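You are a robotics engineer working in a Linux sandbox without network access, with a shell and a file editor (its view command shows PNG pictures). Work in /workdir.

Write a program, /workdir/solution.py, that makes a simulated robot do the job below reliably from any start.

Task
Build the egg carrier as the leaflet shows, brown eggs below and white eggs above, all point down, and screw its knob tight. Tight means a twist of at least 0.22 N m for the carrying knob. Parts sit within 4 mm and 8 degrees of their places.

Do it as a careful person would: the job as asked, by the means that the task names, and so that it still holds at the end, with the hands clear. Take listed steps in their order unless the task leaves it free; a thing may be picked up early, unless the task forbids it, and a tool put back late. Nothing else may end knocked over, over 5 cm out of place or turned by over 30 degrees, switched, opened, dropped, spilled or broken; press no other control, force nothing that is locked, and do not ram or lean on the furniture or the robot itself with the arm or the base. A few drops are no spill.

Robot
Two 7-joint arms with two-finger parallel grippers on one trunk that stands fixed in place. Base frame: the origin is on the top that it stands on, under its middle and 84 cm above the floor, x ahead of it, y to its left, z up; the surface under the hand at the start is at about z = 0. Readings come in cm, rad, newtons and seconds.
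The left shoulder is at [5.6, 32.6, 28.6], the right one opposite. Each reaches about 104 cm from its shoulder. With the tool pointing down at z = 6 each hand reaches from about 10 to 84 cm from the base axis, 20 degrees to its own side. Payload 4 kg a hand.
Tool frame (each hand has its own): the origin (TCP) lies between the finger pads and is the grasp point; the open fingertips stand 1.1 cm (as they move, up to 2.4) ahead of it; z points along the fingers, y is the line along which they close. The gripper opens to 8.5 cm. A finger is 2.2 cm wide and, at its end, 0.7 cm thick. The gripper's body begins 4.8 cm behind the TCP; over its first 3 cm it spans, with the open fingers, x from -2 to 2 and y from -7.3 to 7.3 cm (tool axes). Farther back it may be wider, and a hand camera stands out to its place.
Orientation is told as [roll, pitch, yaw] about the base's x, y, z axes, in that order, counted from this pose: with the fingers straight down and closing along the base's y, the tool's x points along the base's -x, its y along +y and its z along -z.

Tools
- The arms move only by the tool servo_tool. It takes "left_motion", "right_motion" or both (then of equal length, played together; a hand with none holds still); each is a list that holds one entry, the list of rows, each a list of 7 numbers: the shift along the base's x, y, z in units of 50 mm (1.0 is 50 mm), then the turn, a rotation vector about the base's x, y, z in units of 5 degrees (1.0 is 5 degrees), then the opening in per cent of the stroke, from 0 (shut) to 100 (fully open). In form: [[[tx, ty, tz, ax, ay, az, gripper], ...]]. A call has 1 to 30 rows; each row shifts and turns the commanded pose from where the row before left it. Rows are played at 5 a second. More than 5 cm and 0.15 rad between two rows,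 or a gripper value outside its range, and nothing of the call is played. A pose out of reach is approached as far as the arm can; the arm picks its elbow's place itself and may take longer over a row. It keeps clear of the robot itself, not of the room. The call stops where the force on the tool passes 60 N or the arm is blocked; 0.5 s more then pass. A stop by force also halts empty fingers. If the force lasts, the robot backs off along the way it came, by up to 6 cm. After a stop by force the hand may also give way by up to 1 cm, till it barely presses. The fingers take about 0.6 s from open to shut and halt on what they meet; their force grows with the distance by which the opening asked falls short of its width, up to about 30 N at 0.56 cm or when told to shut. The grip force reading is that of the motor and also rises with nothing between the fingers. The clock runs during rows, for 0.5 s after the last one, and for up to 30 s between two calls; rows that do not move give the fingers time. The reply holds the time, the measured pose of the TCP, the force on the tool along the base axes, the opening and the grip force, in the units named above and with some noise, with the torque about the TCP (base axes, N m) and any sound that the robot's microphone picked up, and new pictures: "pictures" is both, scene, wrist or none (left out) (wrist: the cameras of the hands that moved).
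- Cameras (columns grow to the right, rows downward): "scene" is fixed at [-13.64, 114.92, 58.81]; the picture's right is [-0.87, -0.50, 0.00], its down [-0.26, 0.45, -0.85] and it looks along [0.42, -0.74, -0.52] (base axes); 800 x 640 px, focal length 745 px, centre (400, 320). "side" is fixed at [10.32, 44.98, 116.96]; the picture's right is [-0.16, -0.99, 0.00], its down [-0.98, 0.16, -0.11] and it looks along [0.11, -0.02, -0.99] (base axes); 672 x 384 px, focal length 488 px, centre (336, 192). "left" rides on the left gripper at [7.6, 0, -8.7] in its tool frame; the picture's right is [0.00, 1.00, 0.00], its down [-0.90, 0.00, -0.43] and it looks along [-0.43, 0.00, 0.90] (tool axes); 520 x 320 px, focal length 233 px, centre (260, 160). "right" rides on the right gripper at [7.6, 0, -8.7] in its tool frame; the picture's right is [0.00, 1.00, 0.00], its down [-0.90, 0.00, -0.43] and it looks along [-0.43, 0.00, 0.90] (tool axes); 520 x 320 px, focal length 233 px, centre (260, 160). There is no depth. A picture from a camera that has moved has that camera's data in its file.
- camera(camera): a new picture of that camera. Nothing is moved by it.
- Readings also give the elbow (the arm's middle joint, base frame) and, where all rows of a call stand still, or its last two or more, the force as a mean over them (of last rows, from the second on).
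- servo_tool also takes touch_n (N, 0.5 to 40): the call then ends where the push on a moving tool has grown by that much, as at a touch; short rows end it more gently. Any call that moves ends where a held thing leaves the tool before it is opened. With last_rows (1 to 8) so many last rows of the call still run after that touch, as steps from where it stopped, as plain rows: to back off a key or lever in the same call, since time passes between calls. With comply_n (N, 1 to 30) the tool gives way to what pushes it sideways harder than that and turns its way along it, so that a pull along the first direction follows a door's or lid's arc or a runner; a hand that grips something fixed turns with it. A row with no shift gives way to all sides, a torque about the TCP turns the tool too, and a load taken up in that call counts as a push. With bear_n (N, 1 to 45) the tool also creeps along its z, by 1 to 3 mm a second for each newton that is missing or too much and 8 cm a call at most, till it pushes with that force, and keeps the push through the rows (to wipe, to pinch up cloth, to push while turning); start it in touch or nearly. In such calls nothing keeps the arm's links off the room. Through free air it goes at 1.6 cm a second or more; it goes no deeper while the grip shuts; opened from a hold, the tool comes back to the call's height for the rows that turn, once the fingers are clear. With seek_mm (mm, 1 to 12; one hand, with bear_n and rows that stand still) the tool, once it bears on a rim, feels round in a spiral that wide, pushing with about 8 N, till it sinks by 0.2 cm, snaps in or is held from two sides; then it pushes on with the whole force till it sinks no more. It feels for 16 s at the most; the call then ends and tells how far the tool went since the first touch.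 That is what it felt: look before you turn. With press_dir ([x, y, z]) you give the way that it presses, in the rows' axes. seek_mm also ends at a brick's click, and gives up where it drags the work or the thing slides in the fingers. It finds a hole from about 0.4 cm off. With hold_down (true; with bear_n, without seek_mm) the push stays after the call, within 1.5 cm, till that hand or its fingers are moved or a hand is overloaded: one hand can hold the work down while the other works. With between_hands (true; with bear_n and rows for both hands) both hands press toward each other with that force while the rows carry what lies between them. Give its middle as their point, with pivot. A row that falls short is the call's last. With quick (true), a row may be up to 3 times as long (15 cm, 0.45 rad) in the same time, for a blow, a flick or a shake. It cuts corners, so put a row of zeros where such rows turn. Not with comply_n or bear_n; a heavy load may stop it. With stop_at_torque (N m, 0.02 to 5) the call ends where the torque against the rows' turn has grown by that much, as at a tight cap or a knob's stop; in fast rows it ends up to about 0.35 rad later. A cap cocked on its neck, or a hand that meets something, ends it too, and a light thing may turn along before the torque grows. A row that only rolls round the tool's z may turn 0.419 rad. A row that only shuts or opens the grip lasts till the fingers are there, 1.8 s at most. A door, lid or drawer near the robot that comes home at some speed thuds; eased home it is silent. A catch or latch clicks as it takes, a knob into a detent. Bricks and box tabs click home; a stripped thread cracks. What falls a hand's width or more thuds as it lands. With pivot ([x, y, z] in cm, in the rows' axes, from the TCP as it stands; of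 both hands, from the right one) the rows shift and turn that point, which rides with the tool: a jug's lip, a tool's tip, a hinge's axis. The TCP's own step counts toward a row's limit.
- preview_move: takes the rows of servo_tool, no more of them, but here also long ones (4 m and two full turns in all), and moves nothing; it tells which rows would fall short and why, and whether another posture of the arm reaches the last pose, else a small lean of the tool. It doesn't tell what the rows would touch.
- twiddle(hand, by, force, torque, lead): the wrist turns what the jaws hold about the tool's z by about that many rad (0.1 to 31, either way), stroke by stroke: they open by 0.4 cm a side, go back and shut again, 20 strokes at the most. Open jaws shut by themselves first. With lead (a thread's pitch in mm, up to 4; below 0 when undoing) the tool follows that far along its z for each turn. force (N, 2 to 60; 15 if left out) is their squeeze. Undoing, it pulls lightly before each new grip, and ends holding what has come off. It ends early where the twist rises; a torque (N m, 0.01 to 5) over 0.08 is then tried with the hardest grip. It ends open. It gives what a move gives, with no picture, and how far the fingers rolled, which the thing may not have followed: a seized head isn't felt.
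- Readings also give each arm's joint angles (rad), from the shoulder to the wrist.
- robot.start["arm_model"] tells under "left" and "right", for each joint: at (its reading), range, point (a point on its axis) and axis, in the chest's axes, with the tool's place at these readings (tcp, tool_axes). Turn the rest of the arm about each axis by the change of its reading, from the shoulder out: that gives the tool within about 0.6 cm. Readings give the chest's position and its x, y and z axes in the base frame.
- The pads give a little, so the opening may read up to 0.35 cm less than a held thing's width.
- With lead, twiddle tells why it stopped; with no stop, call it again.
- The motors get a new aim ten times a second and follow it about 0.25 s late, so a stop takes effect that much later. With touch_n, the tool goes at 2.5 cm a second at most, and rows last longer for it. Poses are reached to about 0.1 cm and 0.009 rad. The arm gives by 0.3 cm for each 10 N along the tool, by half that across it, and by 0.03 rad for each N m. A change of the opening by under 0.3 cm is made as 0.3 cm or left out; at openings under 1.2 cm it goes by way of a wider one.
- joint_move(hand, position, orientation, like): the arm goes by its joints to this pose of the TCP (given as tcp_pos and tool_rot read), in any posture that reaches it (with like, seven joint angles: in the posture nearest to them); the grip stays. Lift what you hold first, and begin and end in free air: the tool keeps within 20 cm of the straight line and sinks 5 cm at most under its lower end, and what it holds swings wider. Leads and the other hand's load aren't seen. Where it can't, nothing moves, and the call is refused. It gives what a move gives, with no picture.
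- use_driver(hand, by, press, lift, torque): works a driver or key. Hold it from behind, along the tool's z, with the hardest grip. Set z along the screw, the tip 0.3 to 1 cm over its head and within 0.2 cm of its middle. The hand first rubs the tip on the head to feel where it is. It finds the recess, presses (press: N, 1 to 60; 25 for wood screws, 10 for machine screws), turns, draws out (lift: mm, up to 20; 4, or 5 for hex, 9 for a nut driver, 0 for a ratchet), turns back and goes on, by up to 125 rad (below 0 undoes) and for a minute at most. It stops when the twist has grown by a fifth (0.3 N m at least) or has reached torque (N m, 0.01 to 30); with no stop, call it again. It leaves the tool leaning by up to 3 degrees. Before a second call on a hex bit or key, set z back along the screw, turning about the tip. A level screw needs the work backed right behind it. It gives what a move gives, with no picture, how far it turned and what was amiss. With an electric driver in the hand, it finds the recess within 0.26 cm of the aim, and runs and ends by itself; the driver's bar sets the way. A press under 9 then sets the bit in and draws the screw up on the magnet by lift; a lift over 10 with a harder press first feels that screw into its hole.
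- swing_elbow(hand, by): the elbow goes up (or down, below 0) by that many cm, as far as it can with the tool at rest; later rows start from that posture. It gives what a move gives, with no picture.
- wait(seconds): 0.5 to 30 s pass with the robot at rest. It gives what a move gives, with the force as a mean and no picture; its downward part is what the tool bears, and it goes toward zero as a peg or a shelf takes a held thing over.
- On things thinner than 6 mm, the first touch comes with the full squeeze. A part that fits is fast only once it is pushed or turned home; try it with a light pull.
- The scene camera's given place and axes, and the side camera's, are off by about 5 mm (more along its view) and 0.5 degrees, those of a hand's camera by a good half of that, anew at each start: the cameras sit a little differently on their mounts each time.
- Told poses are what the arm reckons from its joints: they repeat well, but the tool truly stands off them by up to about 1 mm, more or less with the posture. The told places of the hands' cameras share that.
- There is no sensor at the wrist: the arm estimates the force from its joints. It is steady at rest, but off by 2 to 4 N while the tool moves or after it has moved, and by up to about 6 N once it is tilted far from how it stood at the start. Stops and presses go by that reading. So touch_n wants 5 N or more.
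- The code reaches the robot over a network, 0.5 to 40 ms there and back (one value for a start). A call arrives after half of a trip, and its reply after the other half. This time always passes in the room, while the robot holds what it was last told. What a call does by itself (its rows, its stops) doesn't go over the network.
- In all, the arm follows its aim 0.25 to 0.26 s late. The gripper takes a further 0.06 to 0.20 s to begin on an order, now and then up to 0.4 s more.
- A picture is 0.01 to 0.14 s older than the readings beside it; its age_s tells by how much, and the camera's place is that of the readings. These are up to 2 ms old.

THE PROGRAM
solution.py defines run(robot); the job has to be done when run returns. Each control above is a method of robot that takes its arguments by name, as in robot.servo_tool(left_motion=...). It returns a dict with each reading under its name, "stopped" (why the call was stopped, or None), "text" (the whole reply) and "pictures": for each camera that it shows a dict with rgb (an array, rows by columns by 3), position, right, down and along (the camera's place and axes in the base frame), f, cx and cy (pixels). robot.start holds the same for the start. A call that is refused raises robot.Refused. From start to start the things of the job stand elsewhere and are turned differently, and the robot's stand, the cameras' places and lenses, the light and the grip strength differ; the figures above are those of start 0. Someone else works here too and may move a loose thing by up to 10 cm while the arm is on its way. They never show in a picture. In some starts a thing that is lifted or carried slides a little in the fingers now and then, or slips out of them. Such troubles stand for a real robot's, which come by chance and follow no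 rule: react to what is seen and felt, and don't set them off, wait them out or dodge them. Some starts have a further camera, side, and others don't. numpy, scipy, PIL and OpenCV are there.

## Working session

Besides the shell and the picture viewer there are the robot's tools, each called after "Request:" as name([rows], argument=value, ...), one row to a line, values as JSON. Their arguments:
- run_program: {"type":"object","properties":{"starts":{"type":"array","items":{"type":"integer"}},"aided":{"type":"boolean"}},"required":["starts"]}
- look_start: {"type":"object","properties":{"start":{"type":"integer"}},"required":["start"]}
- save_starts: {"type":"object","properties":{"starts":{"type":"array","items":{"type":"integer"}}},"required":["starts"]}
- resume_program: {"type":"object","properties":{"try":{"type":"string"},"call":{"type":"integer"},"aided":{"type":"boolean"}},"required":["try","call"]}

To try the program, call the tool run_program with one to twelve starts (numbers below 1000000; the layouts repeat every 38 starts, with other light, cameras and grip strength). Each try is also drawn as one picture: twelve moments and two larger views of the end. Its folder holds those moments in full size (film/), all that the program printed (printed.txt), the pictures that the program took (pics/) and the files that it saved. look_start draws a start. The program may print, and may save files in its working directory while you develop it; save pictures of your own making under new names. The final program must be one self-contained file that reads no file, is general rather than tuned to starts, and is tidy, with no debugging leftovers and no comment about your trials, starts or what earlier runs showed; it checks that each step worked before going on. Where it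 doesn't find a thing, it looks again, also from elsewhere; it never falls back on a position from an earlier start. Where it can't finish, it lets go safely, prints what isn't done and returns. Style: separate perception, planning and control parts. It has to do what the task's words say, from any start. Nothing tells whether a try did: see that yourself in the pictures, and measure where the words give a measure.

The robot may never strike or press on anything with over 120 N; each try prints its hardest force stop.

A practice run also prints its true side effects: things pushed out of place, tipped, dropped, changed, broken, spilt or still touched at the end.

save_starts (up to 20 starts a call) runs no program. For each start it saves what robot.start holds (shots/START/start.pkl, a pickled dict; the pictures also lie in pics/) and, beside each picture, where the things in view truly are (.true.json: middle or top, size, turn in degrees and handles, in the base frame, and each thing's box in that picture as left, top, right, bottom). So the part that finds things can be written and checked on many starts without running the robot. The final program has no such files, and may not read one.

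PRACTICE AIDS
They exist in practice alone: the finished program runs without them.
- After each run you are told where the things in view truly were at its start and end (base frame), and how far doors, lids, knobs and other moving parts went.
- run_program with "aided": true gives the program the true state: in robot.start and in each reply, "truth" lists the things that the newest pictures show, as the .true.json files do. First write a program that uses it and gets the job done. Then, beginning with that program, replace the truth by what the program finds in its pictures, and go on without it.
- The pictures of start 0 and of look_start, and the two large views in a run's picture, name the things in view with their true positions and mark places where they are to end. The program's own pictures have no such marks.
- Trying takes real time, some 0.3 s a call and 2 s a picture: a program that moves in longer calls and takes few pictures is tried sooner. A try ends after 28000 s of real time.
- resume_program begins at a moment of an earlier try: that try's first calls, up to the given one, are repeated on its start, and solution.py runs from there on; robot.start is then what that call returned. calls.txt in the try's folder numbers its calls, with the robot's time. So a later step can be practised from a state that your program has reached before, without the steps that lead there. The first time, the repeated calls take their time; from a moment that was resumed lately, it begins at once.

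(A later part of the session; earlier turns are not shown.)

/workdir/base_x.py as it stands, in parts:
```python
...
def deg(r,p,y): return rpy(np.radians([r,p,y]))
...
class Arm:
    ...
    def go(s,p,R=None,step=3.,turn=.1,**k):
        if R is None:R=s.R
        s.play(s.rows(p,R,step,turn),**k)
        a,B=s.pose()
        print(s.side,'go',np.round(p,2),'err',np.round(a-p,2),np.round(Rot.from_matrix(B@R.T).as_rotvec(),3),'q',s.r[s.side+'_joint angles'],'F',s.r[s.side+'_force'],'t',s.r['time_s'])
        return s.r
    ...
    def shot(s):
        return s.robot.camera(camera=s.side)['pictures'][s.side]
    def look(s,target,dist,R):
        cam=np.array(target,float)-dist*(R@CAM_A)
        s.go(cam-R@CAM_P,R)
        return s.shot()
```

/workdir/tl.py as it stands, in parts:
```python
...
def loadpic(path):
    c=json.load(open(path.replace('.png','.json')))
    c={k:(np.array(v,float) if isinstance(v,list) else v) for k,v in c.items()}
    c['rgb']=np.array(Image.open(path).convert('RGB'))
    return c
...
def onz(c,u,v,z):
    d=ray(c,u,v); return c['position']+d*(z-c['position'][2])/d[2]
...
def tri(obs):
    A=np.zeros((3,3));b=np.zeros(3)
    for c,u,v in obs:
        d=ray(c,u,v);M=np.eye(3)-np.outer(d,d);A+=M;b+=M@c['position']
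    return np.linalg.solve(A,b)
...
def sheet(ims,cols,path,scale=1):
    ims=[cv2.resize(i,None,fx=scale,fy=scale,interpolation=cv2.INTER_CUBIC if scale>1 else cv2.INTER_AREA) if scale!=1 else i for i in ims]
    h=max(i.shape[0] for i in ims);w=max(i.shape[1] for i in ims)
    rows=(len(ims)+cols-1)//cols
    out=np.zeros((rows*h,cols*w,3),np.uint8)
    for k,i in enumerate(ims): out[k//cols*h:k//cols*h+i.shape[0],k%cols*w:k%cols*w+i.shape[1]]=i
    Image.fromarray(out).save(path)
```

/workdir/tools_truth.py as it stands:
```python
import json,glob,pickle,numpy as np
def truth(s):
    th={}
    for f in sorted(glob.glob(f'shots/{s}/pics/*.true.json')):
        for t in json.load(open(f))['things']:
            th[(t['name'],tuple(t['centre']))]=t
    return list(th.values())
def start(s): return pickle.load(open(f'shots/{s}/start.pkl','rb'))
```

View /workdir/view/a.png

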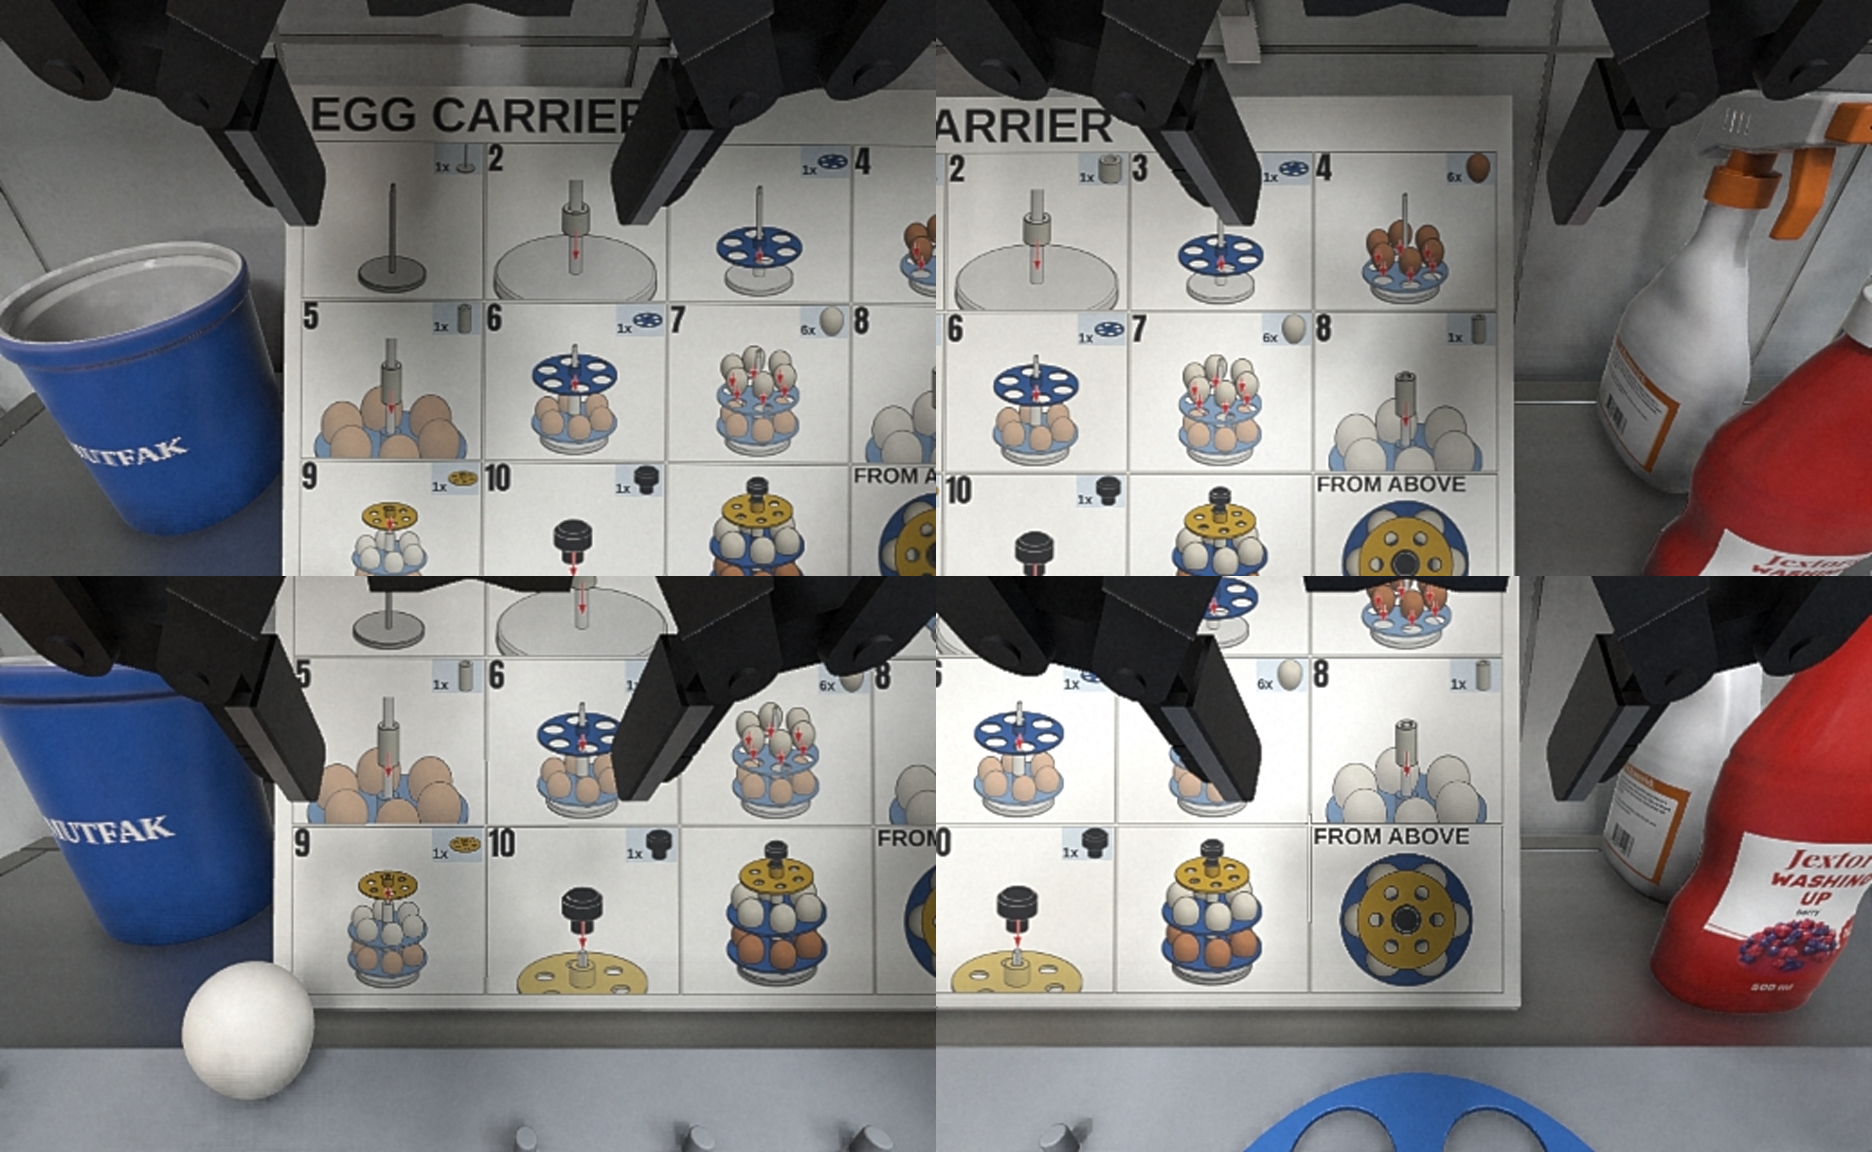

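View /workdir/view/b.png

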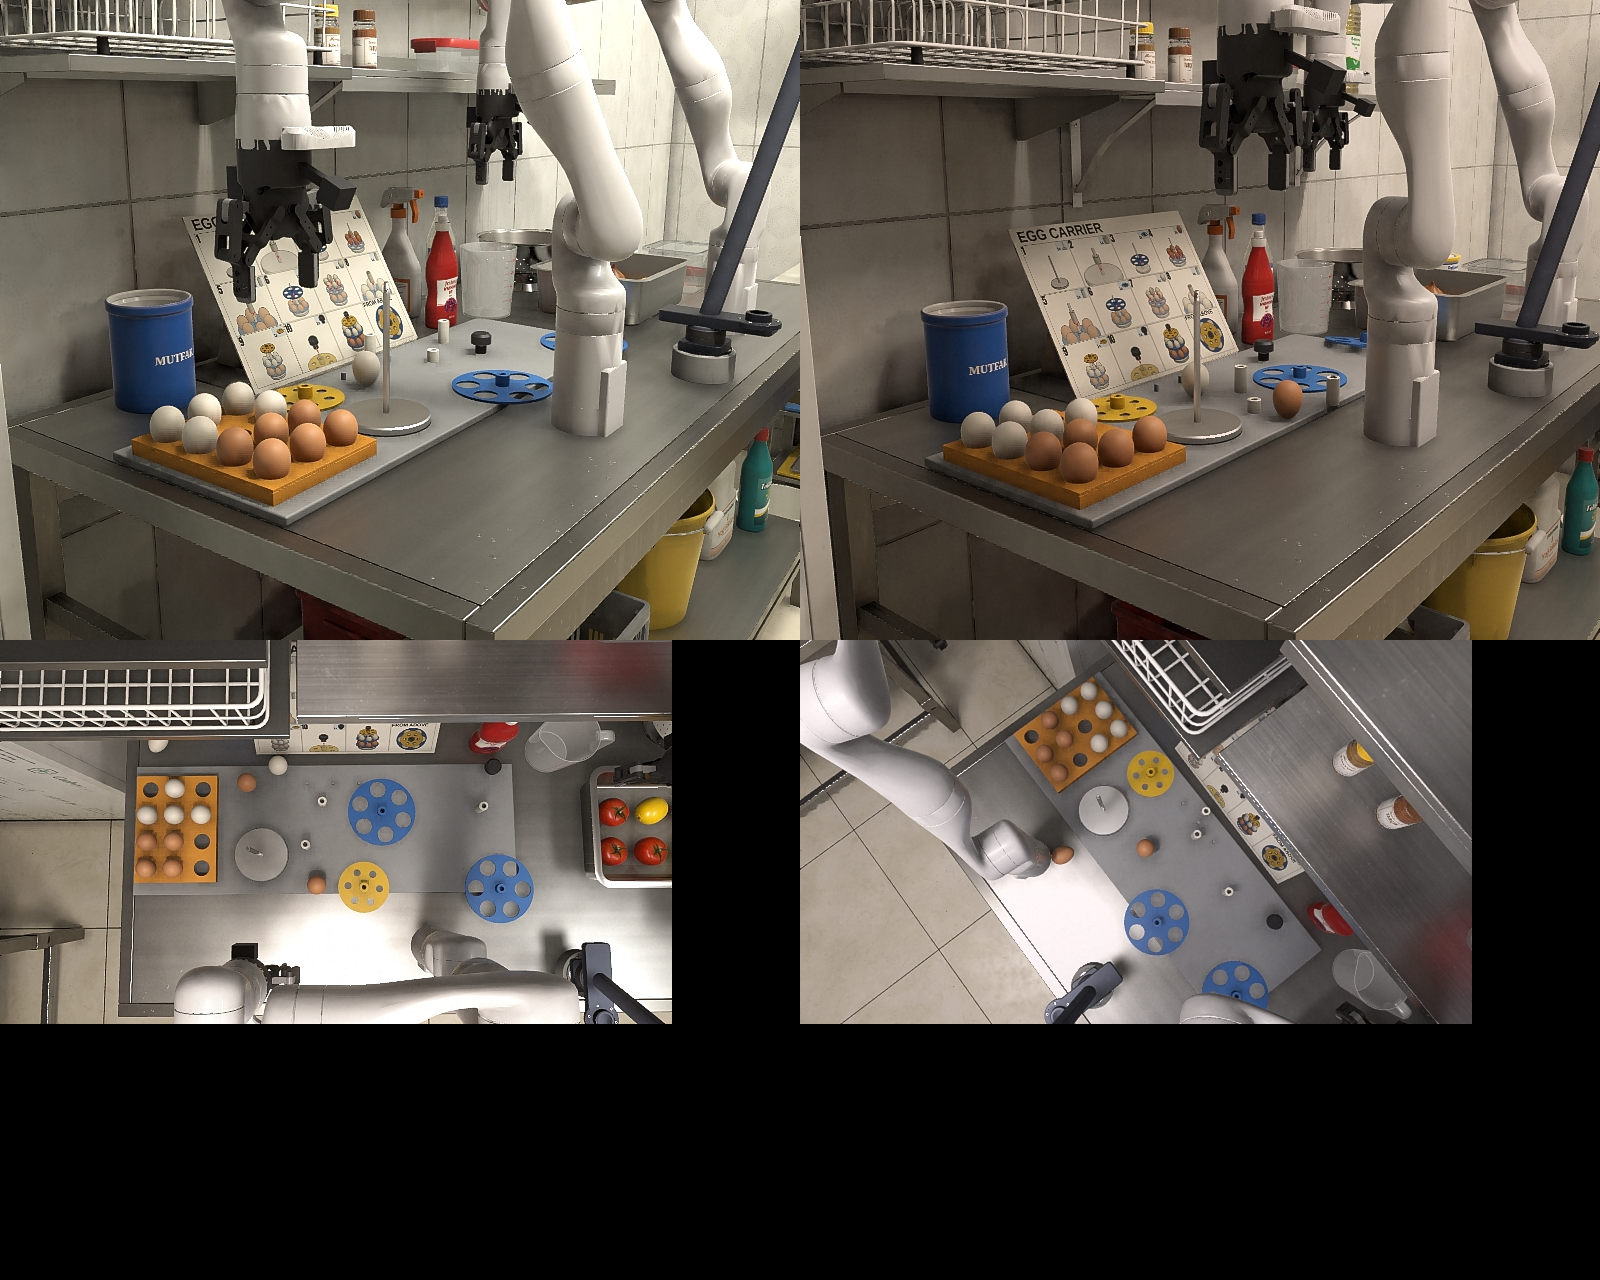

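```bash
cd /workdir; cat >> tl.py <<'E'
def offs(s):
    return min(t['centre'][1] for t in truth(s) if abs(t['centre'][2]-4.6)<.1 and t['tilt']<3)-64.8
def roomcam(s,name):
    c=dict(start(s)['pictures'][name]);c['position']=c['position']-np.array([0,offs(s),0]);return c
E
python3 -c "
from tl import *
s6=roomcam(6,'scene');s8=roomcam(8,'scene');d3=roomcam(3,'side');d29=roomcam(29,'side')
print('Lshelf corner top',tri([(s6,354,68),(s8,363,83),(d3,289,98)]))
for z in (38,40,42,44,46): print(z,onz(d3,289,98,z),onz(d3,400,81,z),onz(d29,417,117,z),onz(s6,615,81,z),onz(d3,150,84,z+10))
for s in range(38):
    d=start(s);print(s,round(offs(s)),d['pictures']['scene']['position'].round(),round(d['pictures']['scene']['f']),d['pictures']['side']['position'].round(),d['pictures']['left']['f'],d['pictures']['right']['f'],d['pictures']['left']['rgb'].shape)
d='runs/003_start0/pics/'
ims=[loadpic(d+f'{k:03d}_left.png')['rgb'][::-1,::-1] for k in (25,29,31,36)]
sheet(ims,2,'view/a.png',1.6)
"
```

```text
Lshelf corner top [40.83433242 41.14131173 49.48114071]
38 [43.899379   41.91310867 38.        ] [46.63148958 23.55684445 38.        ] [47.07967985 41.19723874 38.        ] [-149.79766857  398.43031002   38.        ] [43.24991878 61.29461303 48.        ]
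40 [43.31769122 41.73524711 40.        ] [45.98538042 23.81181157 40.        ] [46.47761534 40.96231435 40.        ] [-118.74053893  324.54871753   40.        ] [42.60784664 60.57489603 50.        ]
42 [42.73600343 41.55738556 42.        ] [45.33927126 24.06677869 42.        ] [45.87555082 40.72738996 42.        ] [-87.68340928 250.66712504  42.        ] [41.9657745  59.85517903 52.        ]
44 [42.15431564 41.379524   44.        ] [44.6931621  24.32174581 44.        ] [45.27348631 40.49246557 44.        ] [-56.62627964 176.78553255  44.        ] [41.32370236 59.13546203 54.        ]
46 [41.57262786 41.20166244 46.        ] [44.04705293 24.57671293 46.        ] [44.6714218  40.25754119 46.        ] [-25.56914999 102.90394005  46.        ] [40.68163022 58.41574503 56.        ]
0 0 [-14. 115.  59.] 745 [ 10.  45. 117.] 232.9 232.9 (320, 520, 3)
1 -20 [-7. 97. 47.] 796 [ 20.  14. 111.] 232.9 232.9 (320, 520, 3)
2 -30 [-8. 88. 56.] 774 [ -1.  23. 114.] 232.9 232.9 (320, 520, 3)
3 20 [  1. 142.  58.] 764 [ 19.  54. 123.] 232.9 232.9 (320, 520, 3)
4 0 [  7. 123.  52.] 830 [  3.  30. 113.] 232.9 232.9 (320, 520, 3)
5 0 [-24. 116.  39.] 707 [  0.  16. 112.] 232.9 232.9 (320, 520, 3)
6 0 [-42. 143.  45.] 879 [ 25.  26. 116.] 232.9 232.9 (320, 520, 3)
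7 0 [-26. 111.  42.] 668 [  0.   4. 109.] 232.9 232.9 (320, 520, 3)
8 0 [-45. 142.  42.] 879 [  9.  20. 117.] 232.9 232.9 (320, 520, 3)
9 0 [-24. 115.  44.] 752 [  5.   3. 109.] 232.9 232.9 (320, 520, 3)
10 -20 [ 14. 106.  44.] 832 [ -9.   7. 110.] 232.9 232.9 (320, 520, 3)
11 -20 [-12. 101.  48.] 760 [ 25.  27. 115.] 232.9 232.9 (320, 520, 3)
12 -10 [-32. 136.  55.] 879 [-14.  51. 141.] 232.9 232.9 (320, 520, 3)
13 0 [ -3. 121.  45.] 809 [ 24.  16. 117.] 232.9 232.9 (320, 520, 3)
14 -20 [-15. 113.  47.] 879 [ -8.   9. 115.] 232.9 232.9 (320, 520, 3)
15 0 [-19. 112.  54.] 776 [-13.  12. 143.] 232.9 232.9 (320, 520, 3)
16 0 [-18. 112.  55.] 751 [  4.   6. 108.] 232.9 232.9 (320, 520, 3)
17 -20 [-26. 109.  39.] 862 [-12.  14. 113.] 232.9 232.9 (320, 520, 3)
18 0 [-42. 143.  47.] 879 [ 23.  79. 142.] 232.9 232.9 (320, 520, 3)
19 -20 [ 16. 108.  39.] 839 [-60. 135. 109.] 232.9 232.9 (320, 520, 3)
20 0 [  7. 123.  46.] 712 [-17.  30. 139.] 232.9 232.9 (320, 520, 3)
21 20 [ -3. 143.  44.] 786 [ 10.  56. 116.] 232.9 232.9 (320, 520, 3)
22 -20 [-32. 143.  58.] 879 [ -8.   2. 113.] 232.9 232.9 (320, 520, 3)
23 0 [  6. 120.  56.] 787 [  5.  30. 116.] 232.9 232.9 (320, 520, 3)
24 0 [ -1. 123.  45.] 842 [  4.  11. 103.] 232.9 232.9 (320, 520, 3)
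25 0 [-37. 149.  44.] 879 [  7.  71. 146.] 232.9 232.9 (320, 520, 3)
26 10 [  9. 135.  42.] 815 [  6.  32. 110.] 232.9 232.9 (320, 520, 3)
27 0 [-37. 108.  48.] 771 [ 11.   8. 110.] 232.9 232.9 (320, 520, 3)
28 0 [ -1. 120.  56.] 792 [ 29.  14. 117.] 232.9 232.9 (320, 520, 3)
29 -20 [-37.  98.  45.] 734 [ 22.  11. 123.] 232.9 232.9 (320, 520, 3)
30 -20 [-19.  97.  38.] 804 [ 14.  -4. 117.] 232.9 232.9 (320, 520, 3)
31 20 [ -1. 142.  44.] 836 [ 38.  61. 116.] 232.9 232.9 (320, 520, 3)
32 -10 [  2. 113.  50.] 778 [ -4. -10. 110.] 232.9 232.9 (320, 520, 3)
33 0 [-18. 116.  43.] 879 [  4.  51. 114.] 232.9 232.9 (320, 520, 3)
34 -20 [-20.  97.  34.] 811 [  2.   1. 109.] 232.9 232.9 (320, 520, 3)
35 -20 [-15.  98.  46.] 828 [ 17.   8. 110.] 232.9 232.9 (320, 520, 3)
36 -10 [  4. 116.  34.] 780 [ 27.  11. 115.] 232.9 232.9 (320, 520, 3)
37 0 [  3. 121.  52.] 825 [  4.  -2. 109.] 232.9 232.9 (320, 520, 3)
```

View /workdir/view/a.png

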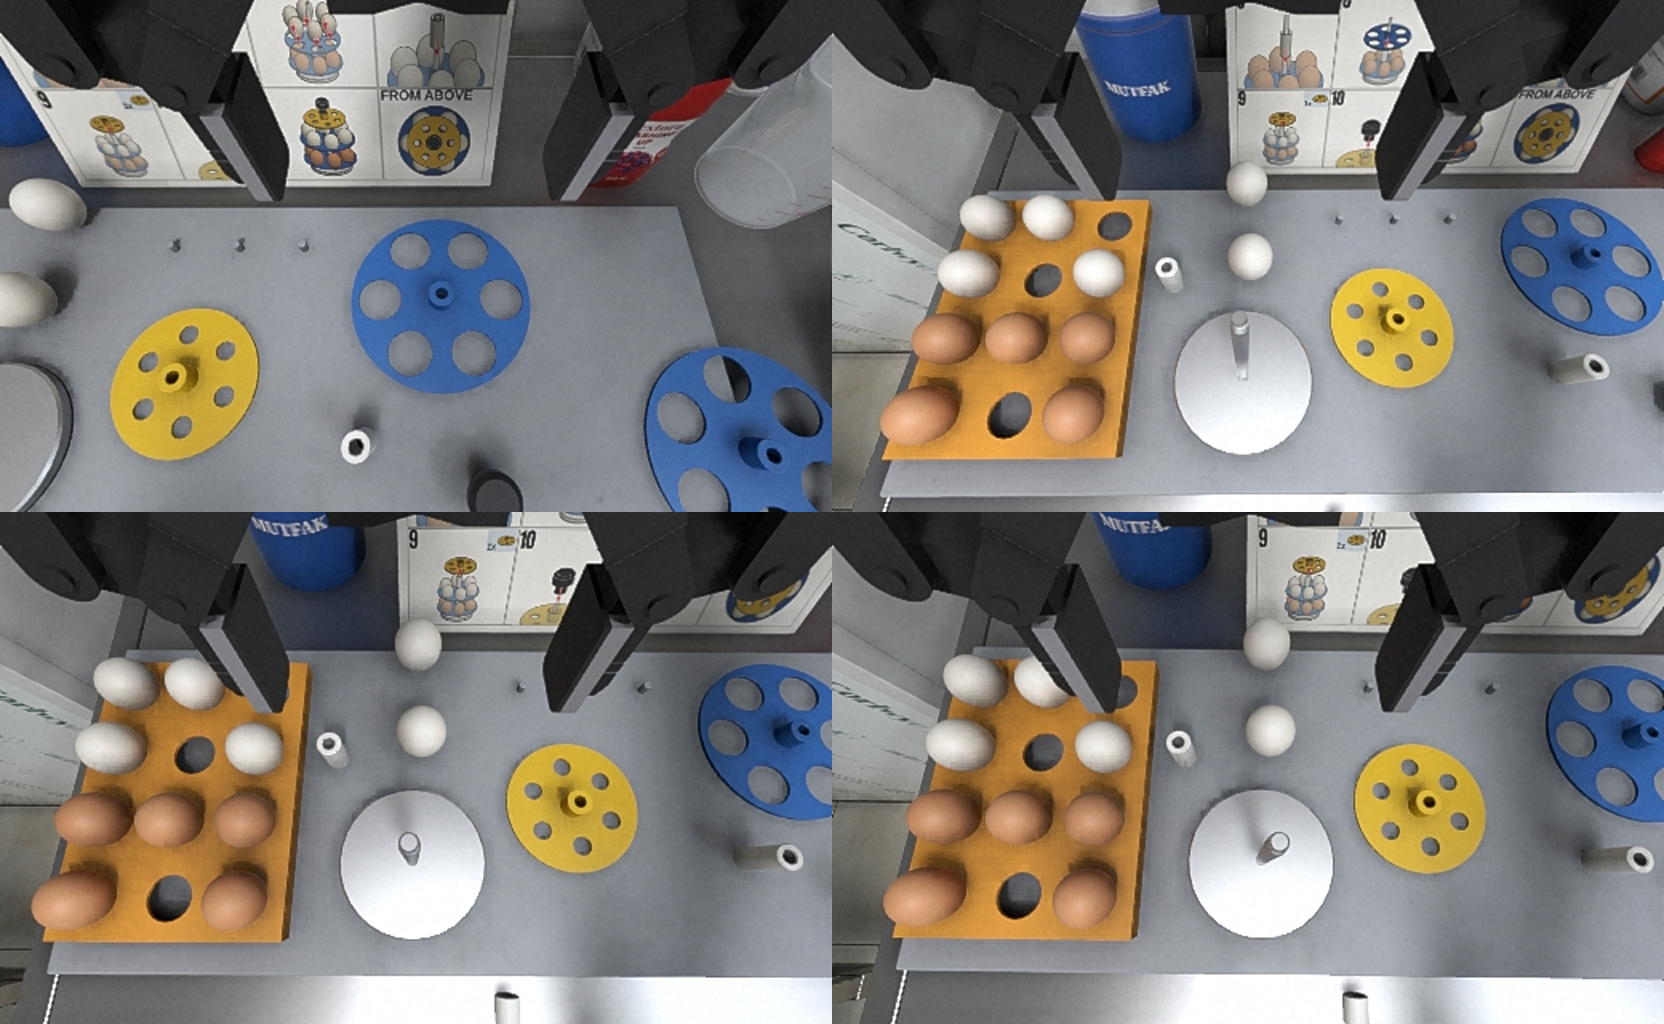

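```bash
cd /workdir; cat base_x.py > solution.py; cat >> solution.py <<'E'
def run(robot):
    L=Arm(robot,'left');Rr=Arm(robot,'right')
    Rr.go([33,-25,32])
    L.go([32,45,32],deg(0,0,0))
    # rod top
    L.look([26.3,51,21],13,deg(0,0,0))
    L.go([32.5,51,19.5+6],deg(0,0,0))
    L.go([34,51,19.5+6],deg(0,0,0))
    L.go([34,51,19.5],deg(0,0,0));L.shot()
    L.go([34,51,30],deg(0,0,0))
    L.go([26.3,44,30],deg(-60,0,0)@Rot.from_euler('z',0).as_matrix())
    L.go([26.3,44,30],deg(0,0,0))
    L.go([33,35,14],deg(0,0,0));L.shot()
    L.go([36,36.5,7],deg(0,-8,0));L.shot()
    L.go([40,16.5,18],deg(0,-10,0))
    L.go([42,16.5,7],deg(0,-10,0));L.shot()
    L.go([33,21,12],deg(0,0,0))
    L.go([34,21.5,5.5],deg(0,0,0));L.shot()
    L.go([33,21,14],deg(0,0,0))
    L.go([30,12,12],deg(0,0,0))
    L.go([30,12,6.5],deg(0,0,0));L.shot()
    L.go([30,12,25],deg(0,0,0))
    L.go([20,30,30],deg(0,0,60)) if 0 else None
    # side views with the right hand
    L.go([30,45,32],deg(0,0,0))
    L.go([22,70,32],deg(0,0,0))
    Rr.go([30,-10,25],deg(0,0,0))
    Rr.go([30,-5,20],deg(0,-50,90))
    Rr.go([26,8,9],deg(0,-65,90));Rr.shot()
    Rr.go([27,15,12],deg(0,-65,90));Rr.shot()
    Rr.go([27,30,20],deg(0,-80,70))
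    Rr.go([26.3,47,17],deg(0,-90,80));Rr.shot()
    print(Rr.r['text'])
E
```

```text
(no output)
```

Request:
run_program(starts=[0])

```text
start 0: the program ran to its end; ended at 52 s after 37 calls; force stops 0; side effects: none; picture: runs/004_start0/film.png
truly, at the start (base frame, cm): short spacer middle [15.6, 43.9, 1.0], turned -92.0 degrees; egg plate middle [38.5, 16.5, 2.5], turned -90.0 degrees; brown egg middle [24.0, 76.8, 4.6], turned -90.0 degrees; brown egg middle [9.3, 72.6, 2.3], turned 95.0 degrees; brown egg middle [24.0, 64.8, 4.6], turned -90.0 degrees; brown egg middle [30.0, 76.8, 4.6], turned -90.0 degrees; brown egg middle [30.0, 70.8, 4.6], turned -90.0 degrees; brown egg middle [30.0, 64.8, 4.6], turned -90.0 degrees; long spacer middle [36.3, 58.5, 3.5], turned -176.0 degrees; egg plate middle [26.5, -6.7, 2.5], turned 63.0 degrees; white egg middle [36.0, 76.8, 4.6], turned -90.0 degrees; white egg middle [46.4, 51.1, 4.2], turned -175.0 degrees; white egg middle [36.0, 64.8, 4.6], turned -90.0 degrees; white egg middle [42.0, 76.8, 4.6], turned -90.0 degrees; white egg middle [42.0, 70.8, 4.6], turned -90.0 degrees; white egg middle [37.8, 50.8, 4.2], turned -20.0 degrees
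truly, at the end (base frame, cm): short spacer middle [15.6, 43.9, 1.0], turned -92.0 degrees; egg plate middle [38.5, 16.5, 2.5], turned -90.0 degrees; brown egg middle [24.0, 76.8, 4.6], turned -90.0 degrees; brown egg middle [9.3, 72.6, 2.3], turned 95.0 degrees; brown egg middle [24.0, 64.8, 4.6], turned -90.0 degrees; brown egg middle [30.0, 76.8, 4.6], turned -90.0 degrees; brown egg middle [30.0, 70.8, 4.6], turned -90.0 degrees; brown egg middle [30.0, 64.8, 4.6], turned -90.0 degrees; long spacer middle [36.3, 58.5, 3.5], turned -176.0 degrees; egg plate middle [26.5, -6.7, 2.5], turned 63.0 degrees; white egg middle [36.0, 76.8, 4.6], turned -90.0 degrees; white egg middle [46.4, 51.1, 4.2], turned -175.0 degrees; white egg middle [36.0, 64.8, 4.6], turned -90.0 degrees; white egg middle [42.0, 76.8, 4.6], turned -90.0 degrees; white egg middle [42.0, 70.8, 4.6], turned -90.0 degrees; white egg middle [37.8, 50.8, 4.2], turned -20.0 degrees
-1.583, -1.726, -1.246, 1.817, -1.038, 1.733, -2.761] F [-1.5, 1.7, 0.3] t 26.1
left go [30 12 25] err [4.63 3.97 0.04] [ 0.614 -0.001 -0.002] q [-1.634, -1.396, -1.03, 1.642, -0.705, 1.854, -2.642] F [-1.2, 1.1, -1.9] t 28.0
left go [30 45 32] err [ 4.59  4.   -0.07] [ 0.613  0.001 -0.003] q [-2.091, -0.953, -1.011, 1.983, -0.538, 1.169, -1.983] F [-0.9, -1.1, -1.3] t 30.9
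left go [22 70 32] err [ 4.56  4.01 -0.05] [ 0.615 -0.001 -0.002] q [-2.84, -0.515, -1.424, 1.923, -0.527, 0.721, -1.566] F [-1.2, -0.1, -0.6] t 33.4
right go [ 30 -10  25] err [ 0.01 -0.02 -0.01] [0. 0. 0.] q [0.705, 0.127, -0.061, 1.918, 0.009, 1.096, 2.372] F [0.8, -0.8, 0.3] t 35.3
right go [30 -5 20] err [ 0.09  0.02 -0.05] [-0.002 -0.005  0.002] q [-0.67, 1.326, -1.857, 2.423, 1.45, 0.726, 2.813] F [0.6, -0.4, -1.7] t 42.7
STOP stopped in row 6 (right hand): the arm was blocked (upper arm on something outside); the commanded pose is now the measured one
right go [26  8  9] err [ 0.98 -0.44  0.58] [-0.016 -0.038 -0.001] q [-0.278, 1.85, -1.461, 2.492, 2.62, 0.883, 2.285] F [0.7, 0.7, -4.0] t 45.7
right go [27 15 12] err [-0.02  0.04  0.03] [-0.003  0.001  0.   ] q [-0.059, 1.801, -1.571, 2.347, 2.569, 0.911, 2.201] F [0.5, 0.0, -1.7] t 47.0
right go [27 30 20] err [ 0.   -0.02  0.  ] [-0.002  0.002 -0.001] q [0.52, 1.415, -1.251, 2.128, 3.065, 1.358, 1.243] F [2.0, 2.0, -2.7] t 50.3
right go [26.3 47.  17. ] err [  0.54 -15.88   2.91] [-0.166  0.042 -0.17 ] q [0.73, 1.082, -0.81, 2.1, 3.06, 1.286, 0.716] F [1.1, -0.6, -1.9] t 52.4
time_s: 52.4
left_tcp_pos: [26.59, 73.97, 31.94]
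left_tool_rot: [0.616, 0.0, -0.002]
left_force: [-1.5, 0.1, -0.8]
left_torque: [0.08, -0.15, 0.09]
left_gripper_width: 8.53
left_gripper_force: 0.0
left_joint angles: [-2.838, -0.517, -1.422, 1.925, -0.527, 0.719, -1.567]
left_elbow: [26.0, 25.6, 64.88]
right_tcp_pos: [26.84, 31.12, 19.91]
right_tool_rot: [-0.011, -1.4, 1.237]
right_force: [1.1, -0.6, -1.9]
right_torque: [0.38, 0.33, 0.13]
right_gripper_width: 8.53
right_gripper_force: 0.1
right_joint angles: [0.73, 1.082, -0.81, 2.1, 3.06, 1.286, 0.716]
right_elbow: [34.0, -8.9, 48.78]
right hand out of reach, approached as far as the arm can: row 1 (row 1: joint 5 at its end (1 is at the shoulder); short by 1.8 cm and 0.035 rad)
right joints allow a turn about the tool's z of: [4.363, -2.443]
chest position: [-0.0, -0.01, 28.6]
chest axes: [[1.0, 0.0, 0.0], [0.0, 1.0, 0.0], [0.0, 0.0, 1.0]]
hardest press of base, trunk or arm so far: 58 N
stops so far: 1
```

```bash
cd /workdir; ls runs/004_start0/pics/*.png | xargs -n1 basename | tr '\n' ' '; head -22 runs/004_start0/printed.txt | cut -c1-200; python3 -c "
from tl import *
d='runs/004_start0/pics/'
fs=[f for f in sorted(glob.glob(d+'*.png')) if '000_' not in f]
ims=[loadpic(f)['rgb'][::-1,::-1] for f in fs]
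sheet(ims,3,'view/a.png',1.2)
"
```

```text
000_left.png 000_right.png 000_scene.png 000_side.png 005_left.png 009_left.png 015_left.png 018_left.png 021_left.png 025_left.png 029_left.png 039_right.png 041_right.png 045_right.png right go [ 33 -25  32] err [-0.01 -0.05  0.05] [0. 0. 0.] q [0.476, -0.063, 0.183, 1.876, 0.009, 1.326, 2.847] F [1.7, 0.0, 0.9] t 2.9
left go [32 45 32] err [-0.04 -0.08 -0.05] [-0.003  0.    -0.002] q [-2.353, -0.606, -1.136, 1.84, -0.545, 1.587, -1.854] F [0.3, -0.1, 2.2] t 4.0
left go [28.39 51.   24.12] err [ 0.    0.03 -0.  ] [-0.003 -0.002 -0.002] q [-2.637, -0.552, -1.358, 2.028, -0.564, 1.293, -1.653] F [0.2, 0.1, 2.0] t 5.4
left go [32.5 51.  25.5] err [-0.03 -0.03 -0.06] [ 0.002  0.003 -0.   ] q [-2.656, -0.602, -1.415, 1.915, -0.604, 1.374, -1.735] F [-0.5, 0.5, 0.5] t 6.3
left go [34.  51.  25.5] err [ 0.   -0.03  0.01] [0.    0.001 0.   ] q [-2.674, -0.621, -1.445, 1.88, -0.625, 1.393, -1.756] F [-0.9, -0.2, 0.9] t 7.0
left go [34.  51.  19.5] err [-0.01 -0.01 -0.02] [-0.002  0.002 -0.002] q [-2.747, -0.688, -1.553, 2.004, -0.73, 1.253, -1.667] F [-0.6, -0.6, 2.2] t 7.9
left go [34 51 30] err [0.04 0.   0.  ] [ 0.002 -0.    -0.002] q [-2.634, -0.581, -1.379, 1.777, -0.571, 1.501, -1.805] F [-1.1, 0.4, 0.7] t 9.3
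left go [26.3 44.  30. ] err [ 4.61  4.06 -0.02] [ 0.621 -0.    -0.001] q [-3.056, -0.604, -1.583, 1.73, -0.611, 1.859, -1.574] F [1.1, 0.2, 1.4] t 10.8
left go [26.3 44.  30. ] err [4.6  4.02 0.03] [ 0.614  0.001 -0.003] q [-2.124, -1.108, -0.84, 2.115, -0.661, 1.25, -1.742] F [-1.2, 0.0, -0.3] t 13.5
left go [33 35 14] err [ 4.59  3.95 -0.06] [ 0.618  0.002 -0.001] q [-2.011, -1.51, -1.169, 2.15, -1.0, 1.321, -2.059] F [-1.1, 1.4, 0.3] t 15.5
left go [36.  36.5  7. ] err [ 4.57  4.03 -0.07] [ 0.61  -0.001  0.084] q [-2.035, -1.653, -1.306, 2.232, -1.318, 1.218, -2.063] F [-1.2, 1.4, -1.0] t 16.6
left go [40.  16.5 18. ] err [4.57 3.9  0.07] [0.612 0.002 0.103] q [-1.784, -1.541, -1.091, 1.717, -0.958, 1.62, -2.667] F [-1.1, 2.4, 0.1] t 18.7
left go [42.  16.5  7. ] err [ 4.59  4.03 -0.04] [ 0.609 -0.     0.107] q [-1.798, -1.728, -1.23, 1.742, -1.159, 1.543, -2.758] F [-1.5, 0.4, -0.9] t 20.1
left go [33 21 12] err [4.54 3.89 0.06] [ 0.611 -0.002 -0.005] q [-1.745, -1.597, -1.192, 1.943, -0.948, 1.573, -2.478] F [0.8, 0.2, -0.7] t 21.4
left go [34.  21.5  5.5] err [ 4.57  4.04 -0.06] [ 0.614  0.003 -0.003] q [-1.759, -1.712, -1.304, 1.953, -1.087, 1.527, -2.524] F [-0.8, 0.5, 0.7] t 22.7
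left go [33 21 14] err [4.61 3.98 0.08] [ 0.611 -0.001 -0.004] q [-1.754, -1.564, -1.157, 1.927, -0.911, 1.588, -2.463] F [-1.5, 0.7, -1.1] t 23.8
left go [30 12 12] err [4.56 3.95 0.  ] [ 0.62  -0.003 -0.003] q [-1.595, -1.632, -1.171, 1.794, -0.93, 1.761, -2.712] F [-0.5, 1.9, -0.9] t 25.1
left go [30.  12.   6.5] err [ 4.58  3.99 -0.11] [0.619 0.    0.   ] q [-1.583, -1.726, -1.246, 1.817, -1.038, 1.733, -2.761] F [-1.5, 1.7, 0.3] t 26.1
left go [30 12 25] err [4.63 3.97 0.04] [ 0.614 -0.001 -0.002] q [-1.634, -1.396, -1.03, 1.642, -0.705, 1.854, -2.642] F [-1.2, 1.1, -1.9] t 28.0
left go [30 45 32] err [ 4.59  4.   -0.07] [ 0.613  0.001 -0.003] q [-2.091, -0.953, -1.011, 1.983, -0.538, 1.169, -1.983] F [-0.9, -1.1, -1.3] t 30.9
left go [22 70 32] err [ 4.56  4.01 -0.05] [ 0.615 -0.001 -0.002] q [-2.84, -0.515, -1.424, 1.923, -0.527, 0.721, -1.566] F [-1.2, -0.1, -0.6] t 33.4
right go [ 30 -10  25] err [ 0.01 -0.02 -0.01] [0. 0. 0.] q [0.705, 0.127, -0.061, 1.918, 0.009, 1.096, 2.372] F [0.8, -0.8, 0.3] t 35.3
```

View /workdir/view/a.png

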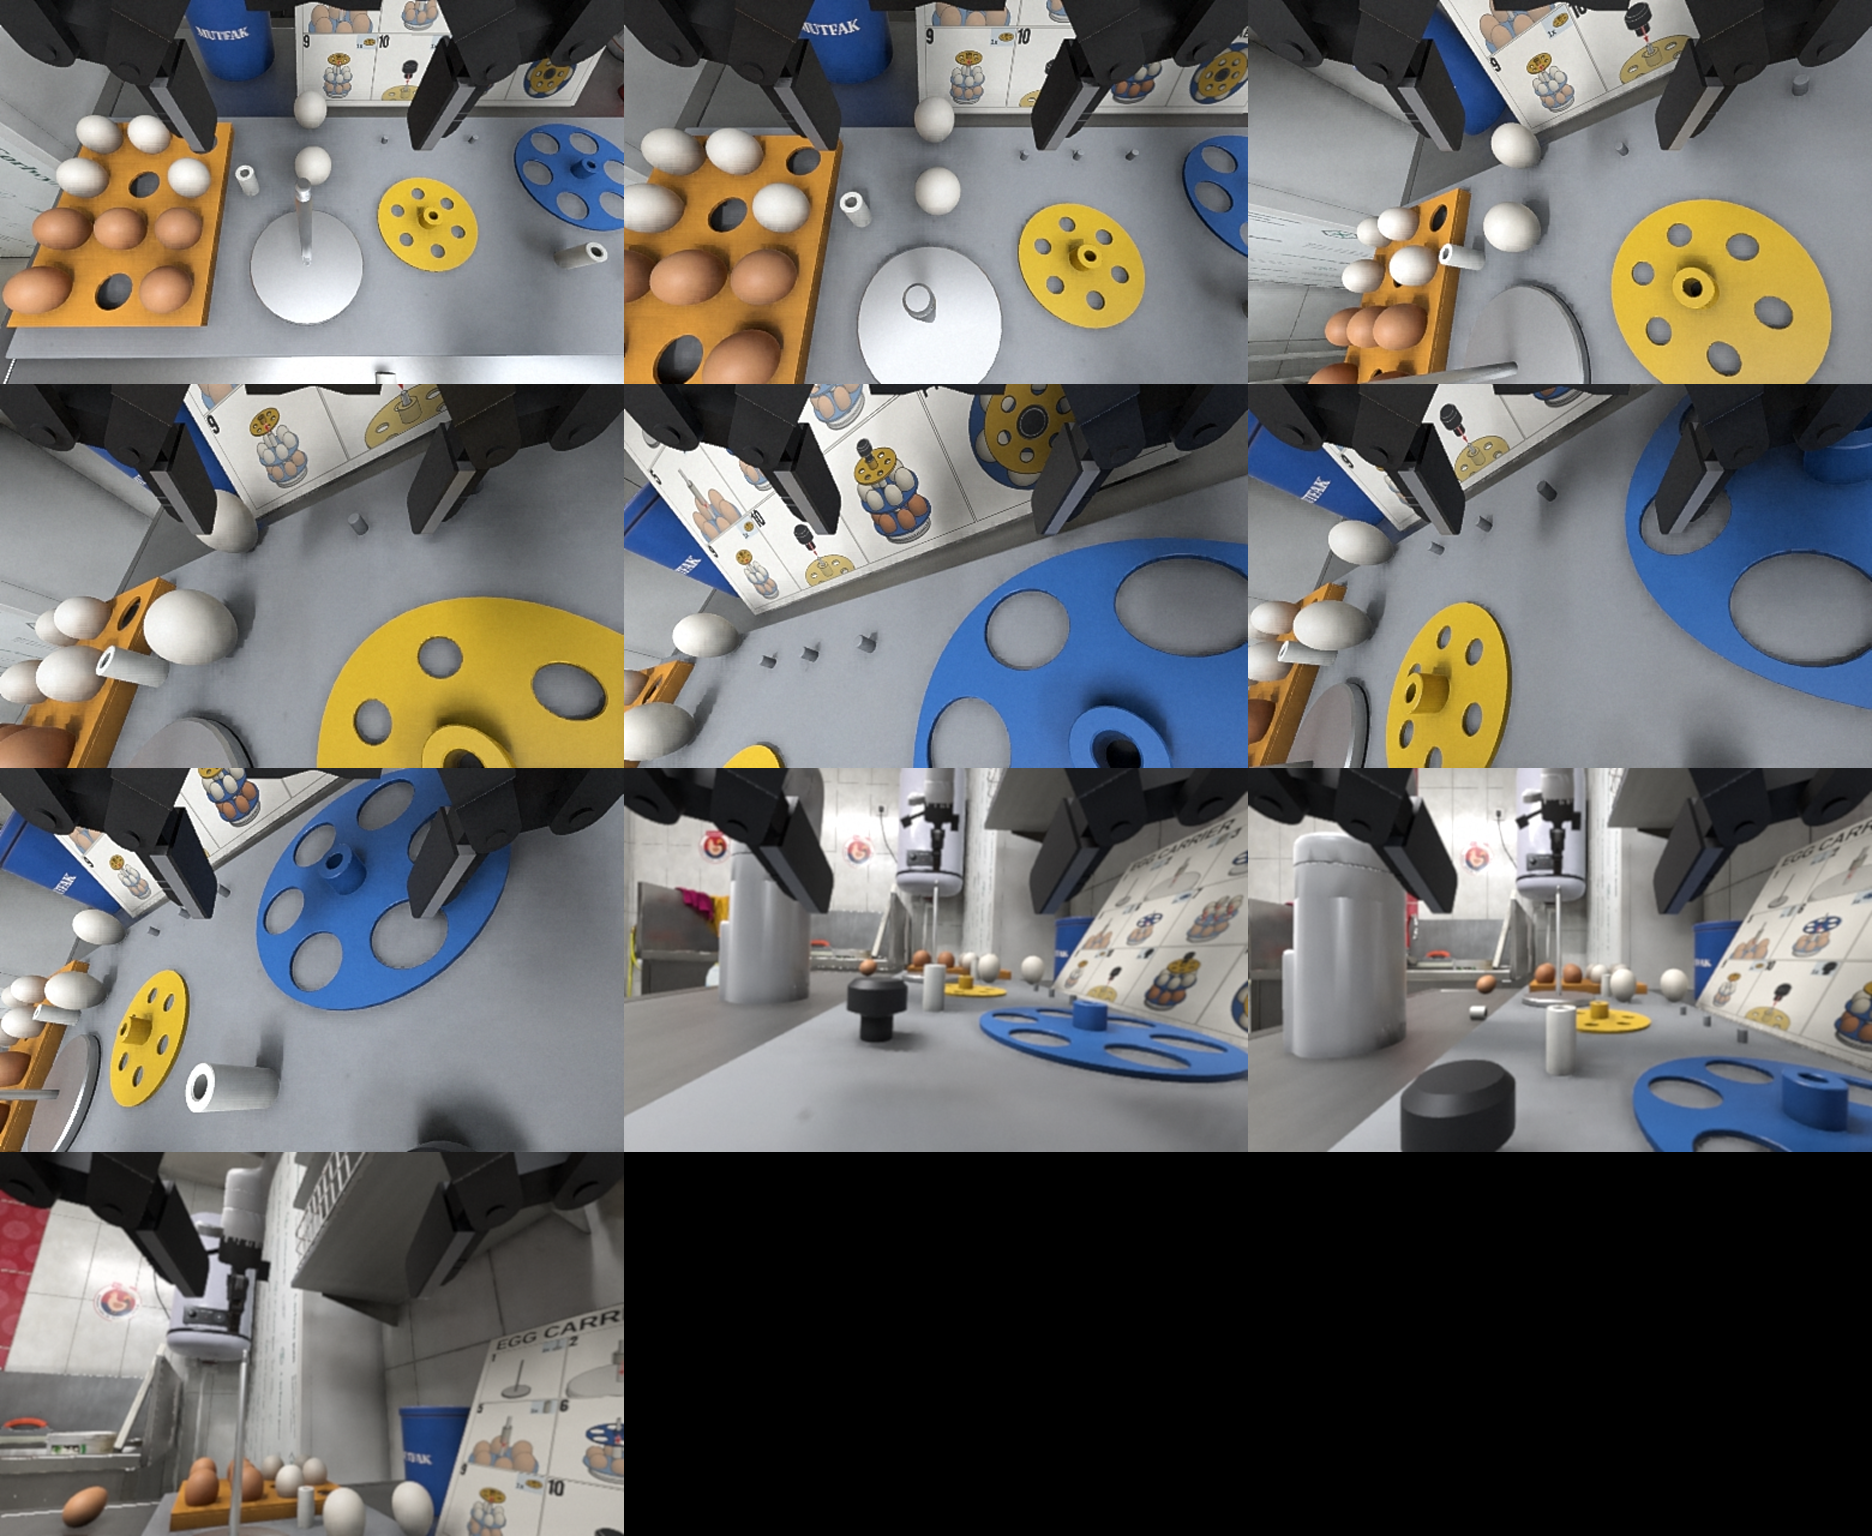

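```bash
cd /workdir; python3 -c "
from tl import *
d='runs/004_start0/pics/'
def crop(n,u,v,r=24):
    im=loadpic(d+n)['rgb'][::-1,::-1]
    im=np.pad(im,((50,50),(50,50),(0,0)));u+=50;v+=50
    return cv2.resize(im[v-r:v+r,u-r:u+r],(384,384),interpolation=cv2.INTER_CUBIC)
ims=[crop('009_left.png',246,252),crop('005_left.png',252,162),crop('009_left.png',192,172,16),crop('015_left.png',372,240),
crop('021_left.png',413,295,48),crop('029_left.png',180,265,40),crop('045_right.png',205,180,24),crop('039_right.png',211,200,40)]
sheet(ims,4,'view/a.png')
"
```

```text
(no output)
```

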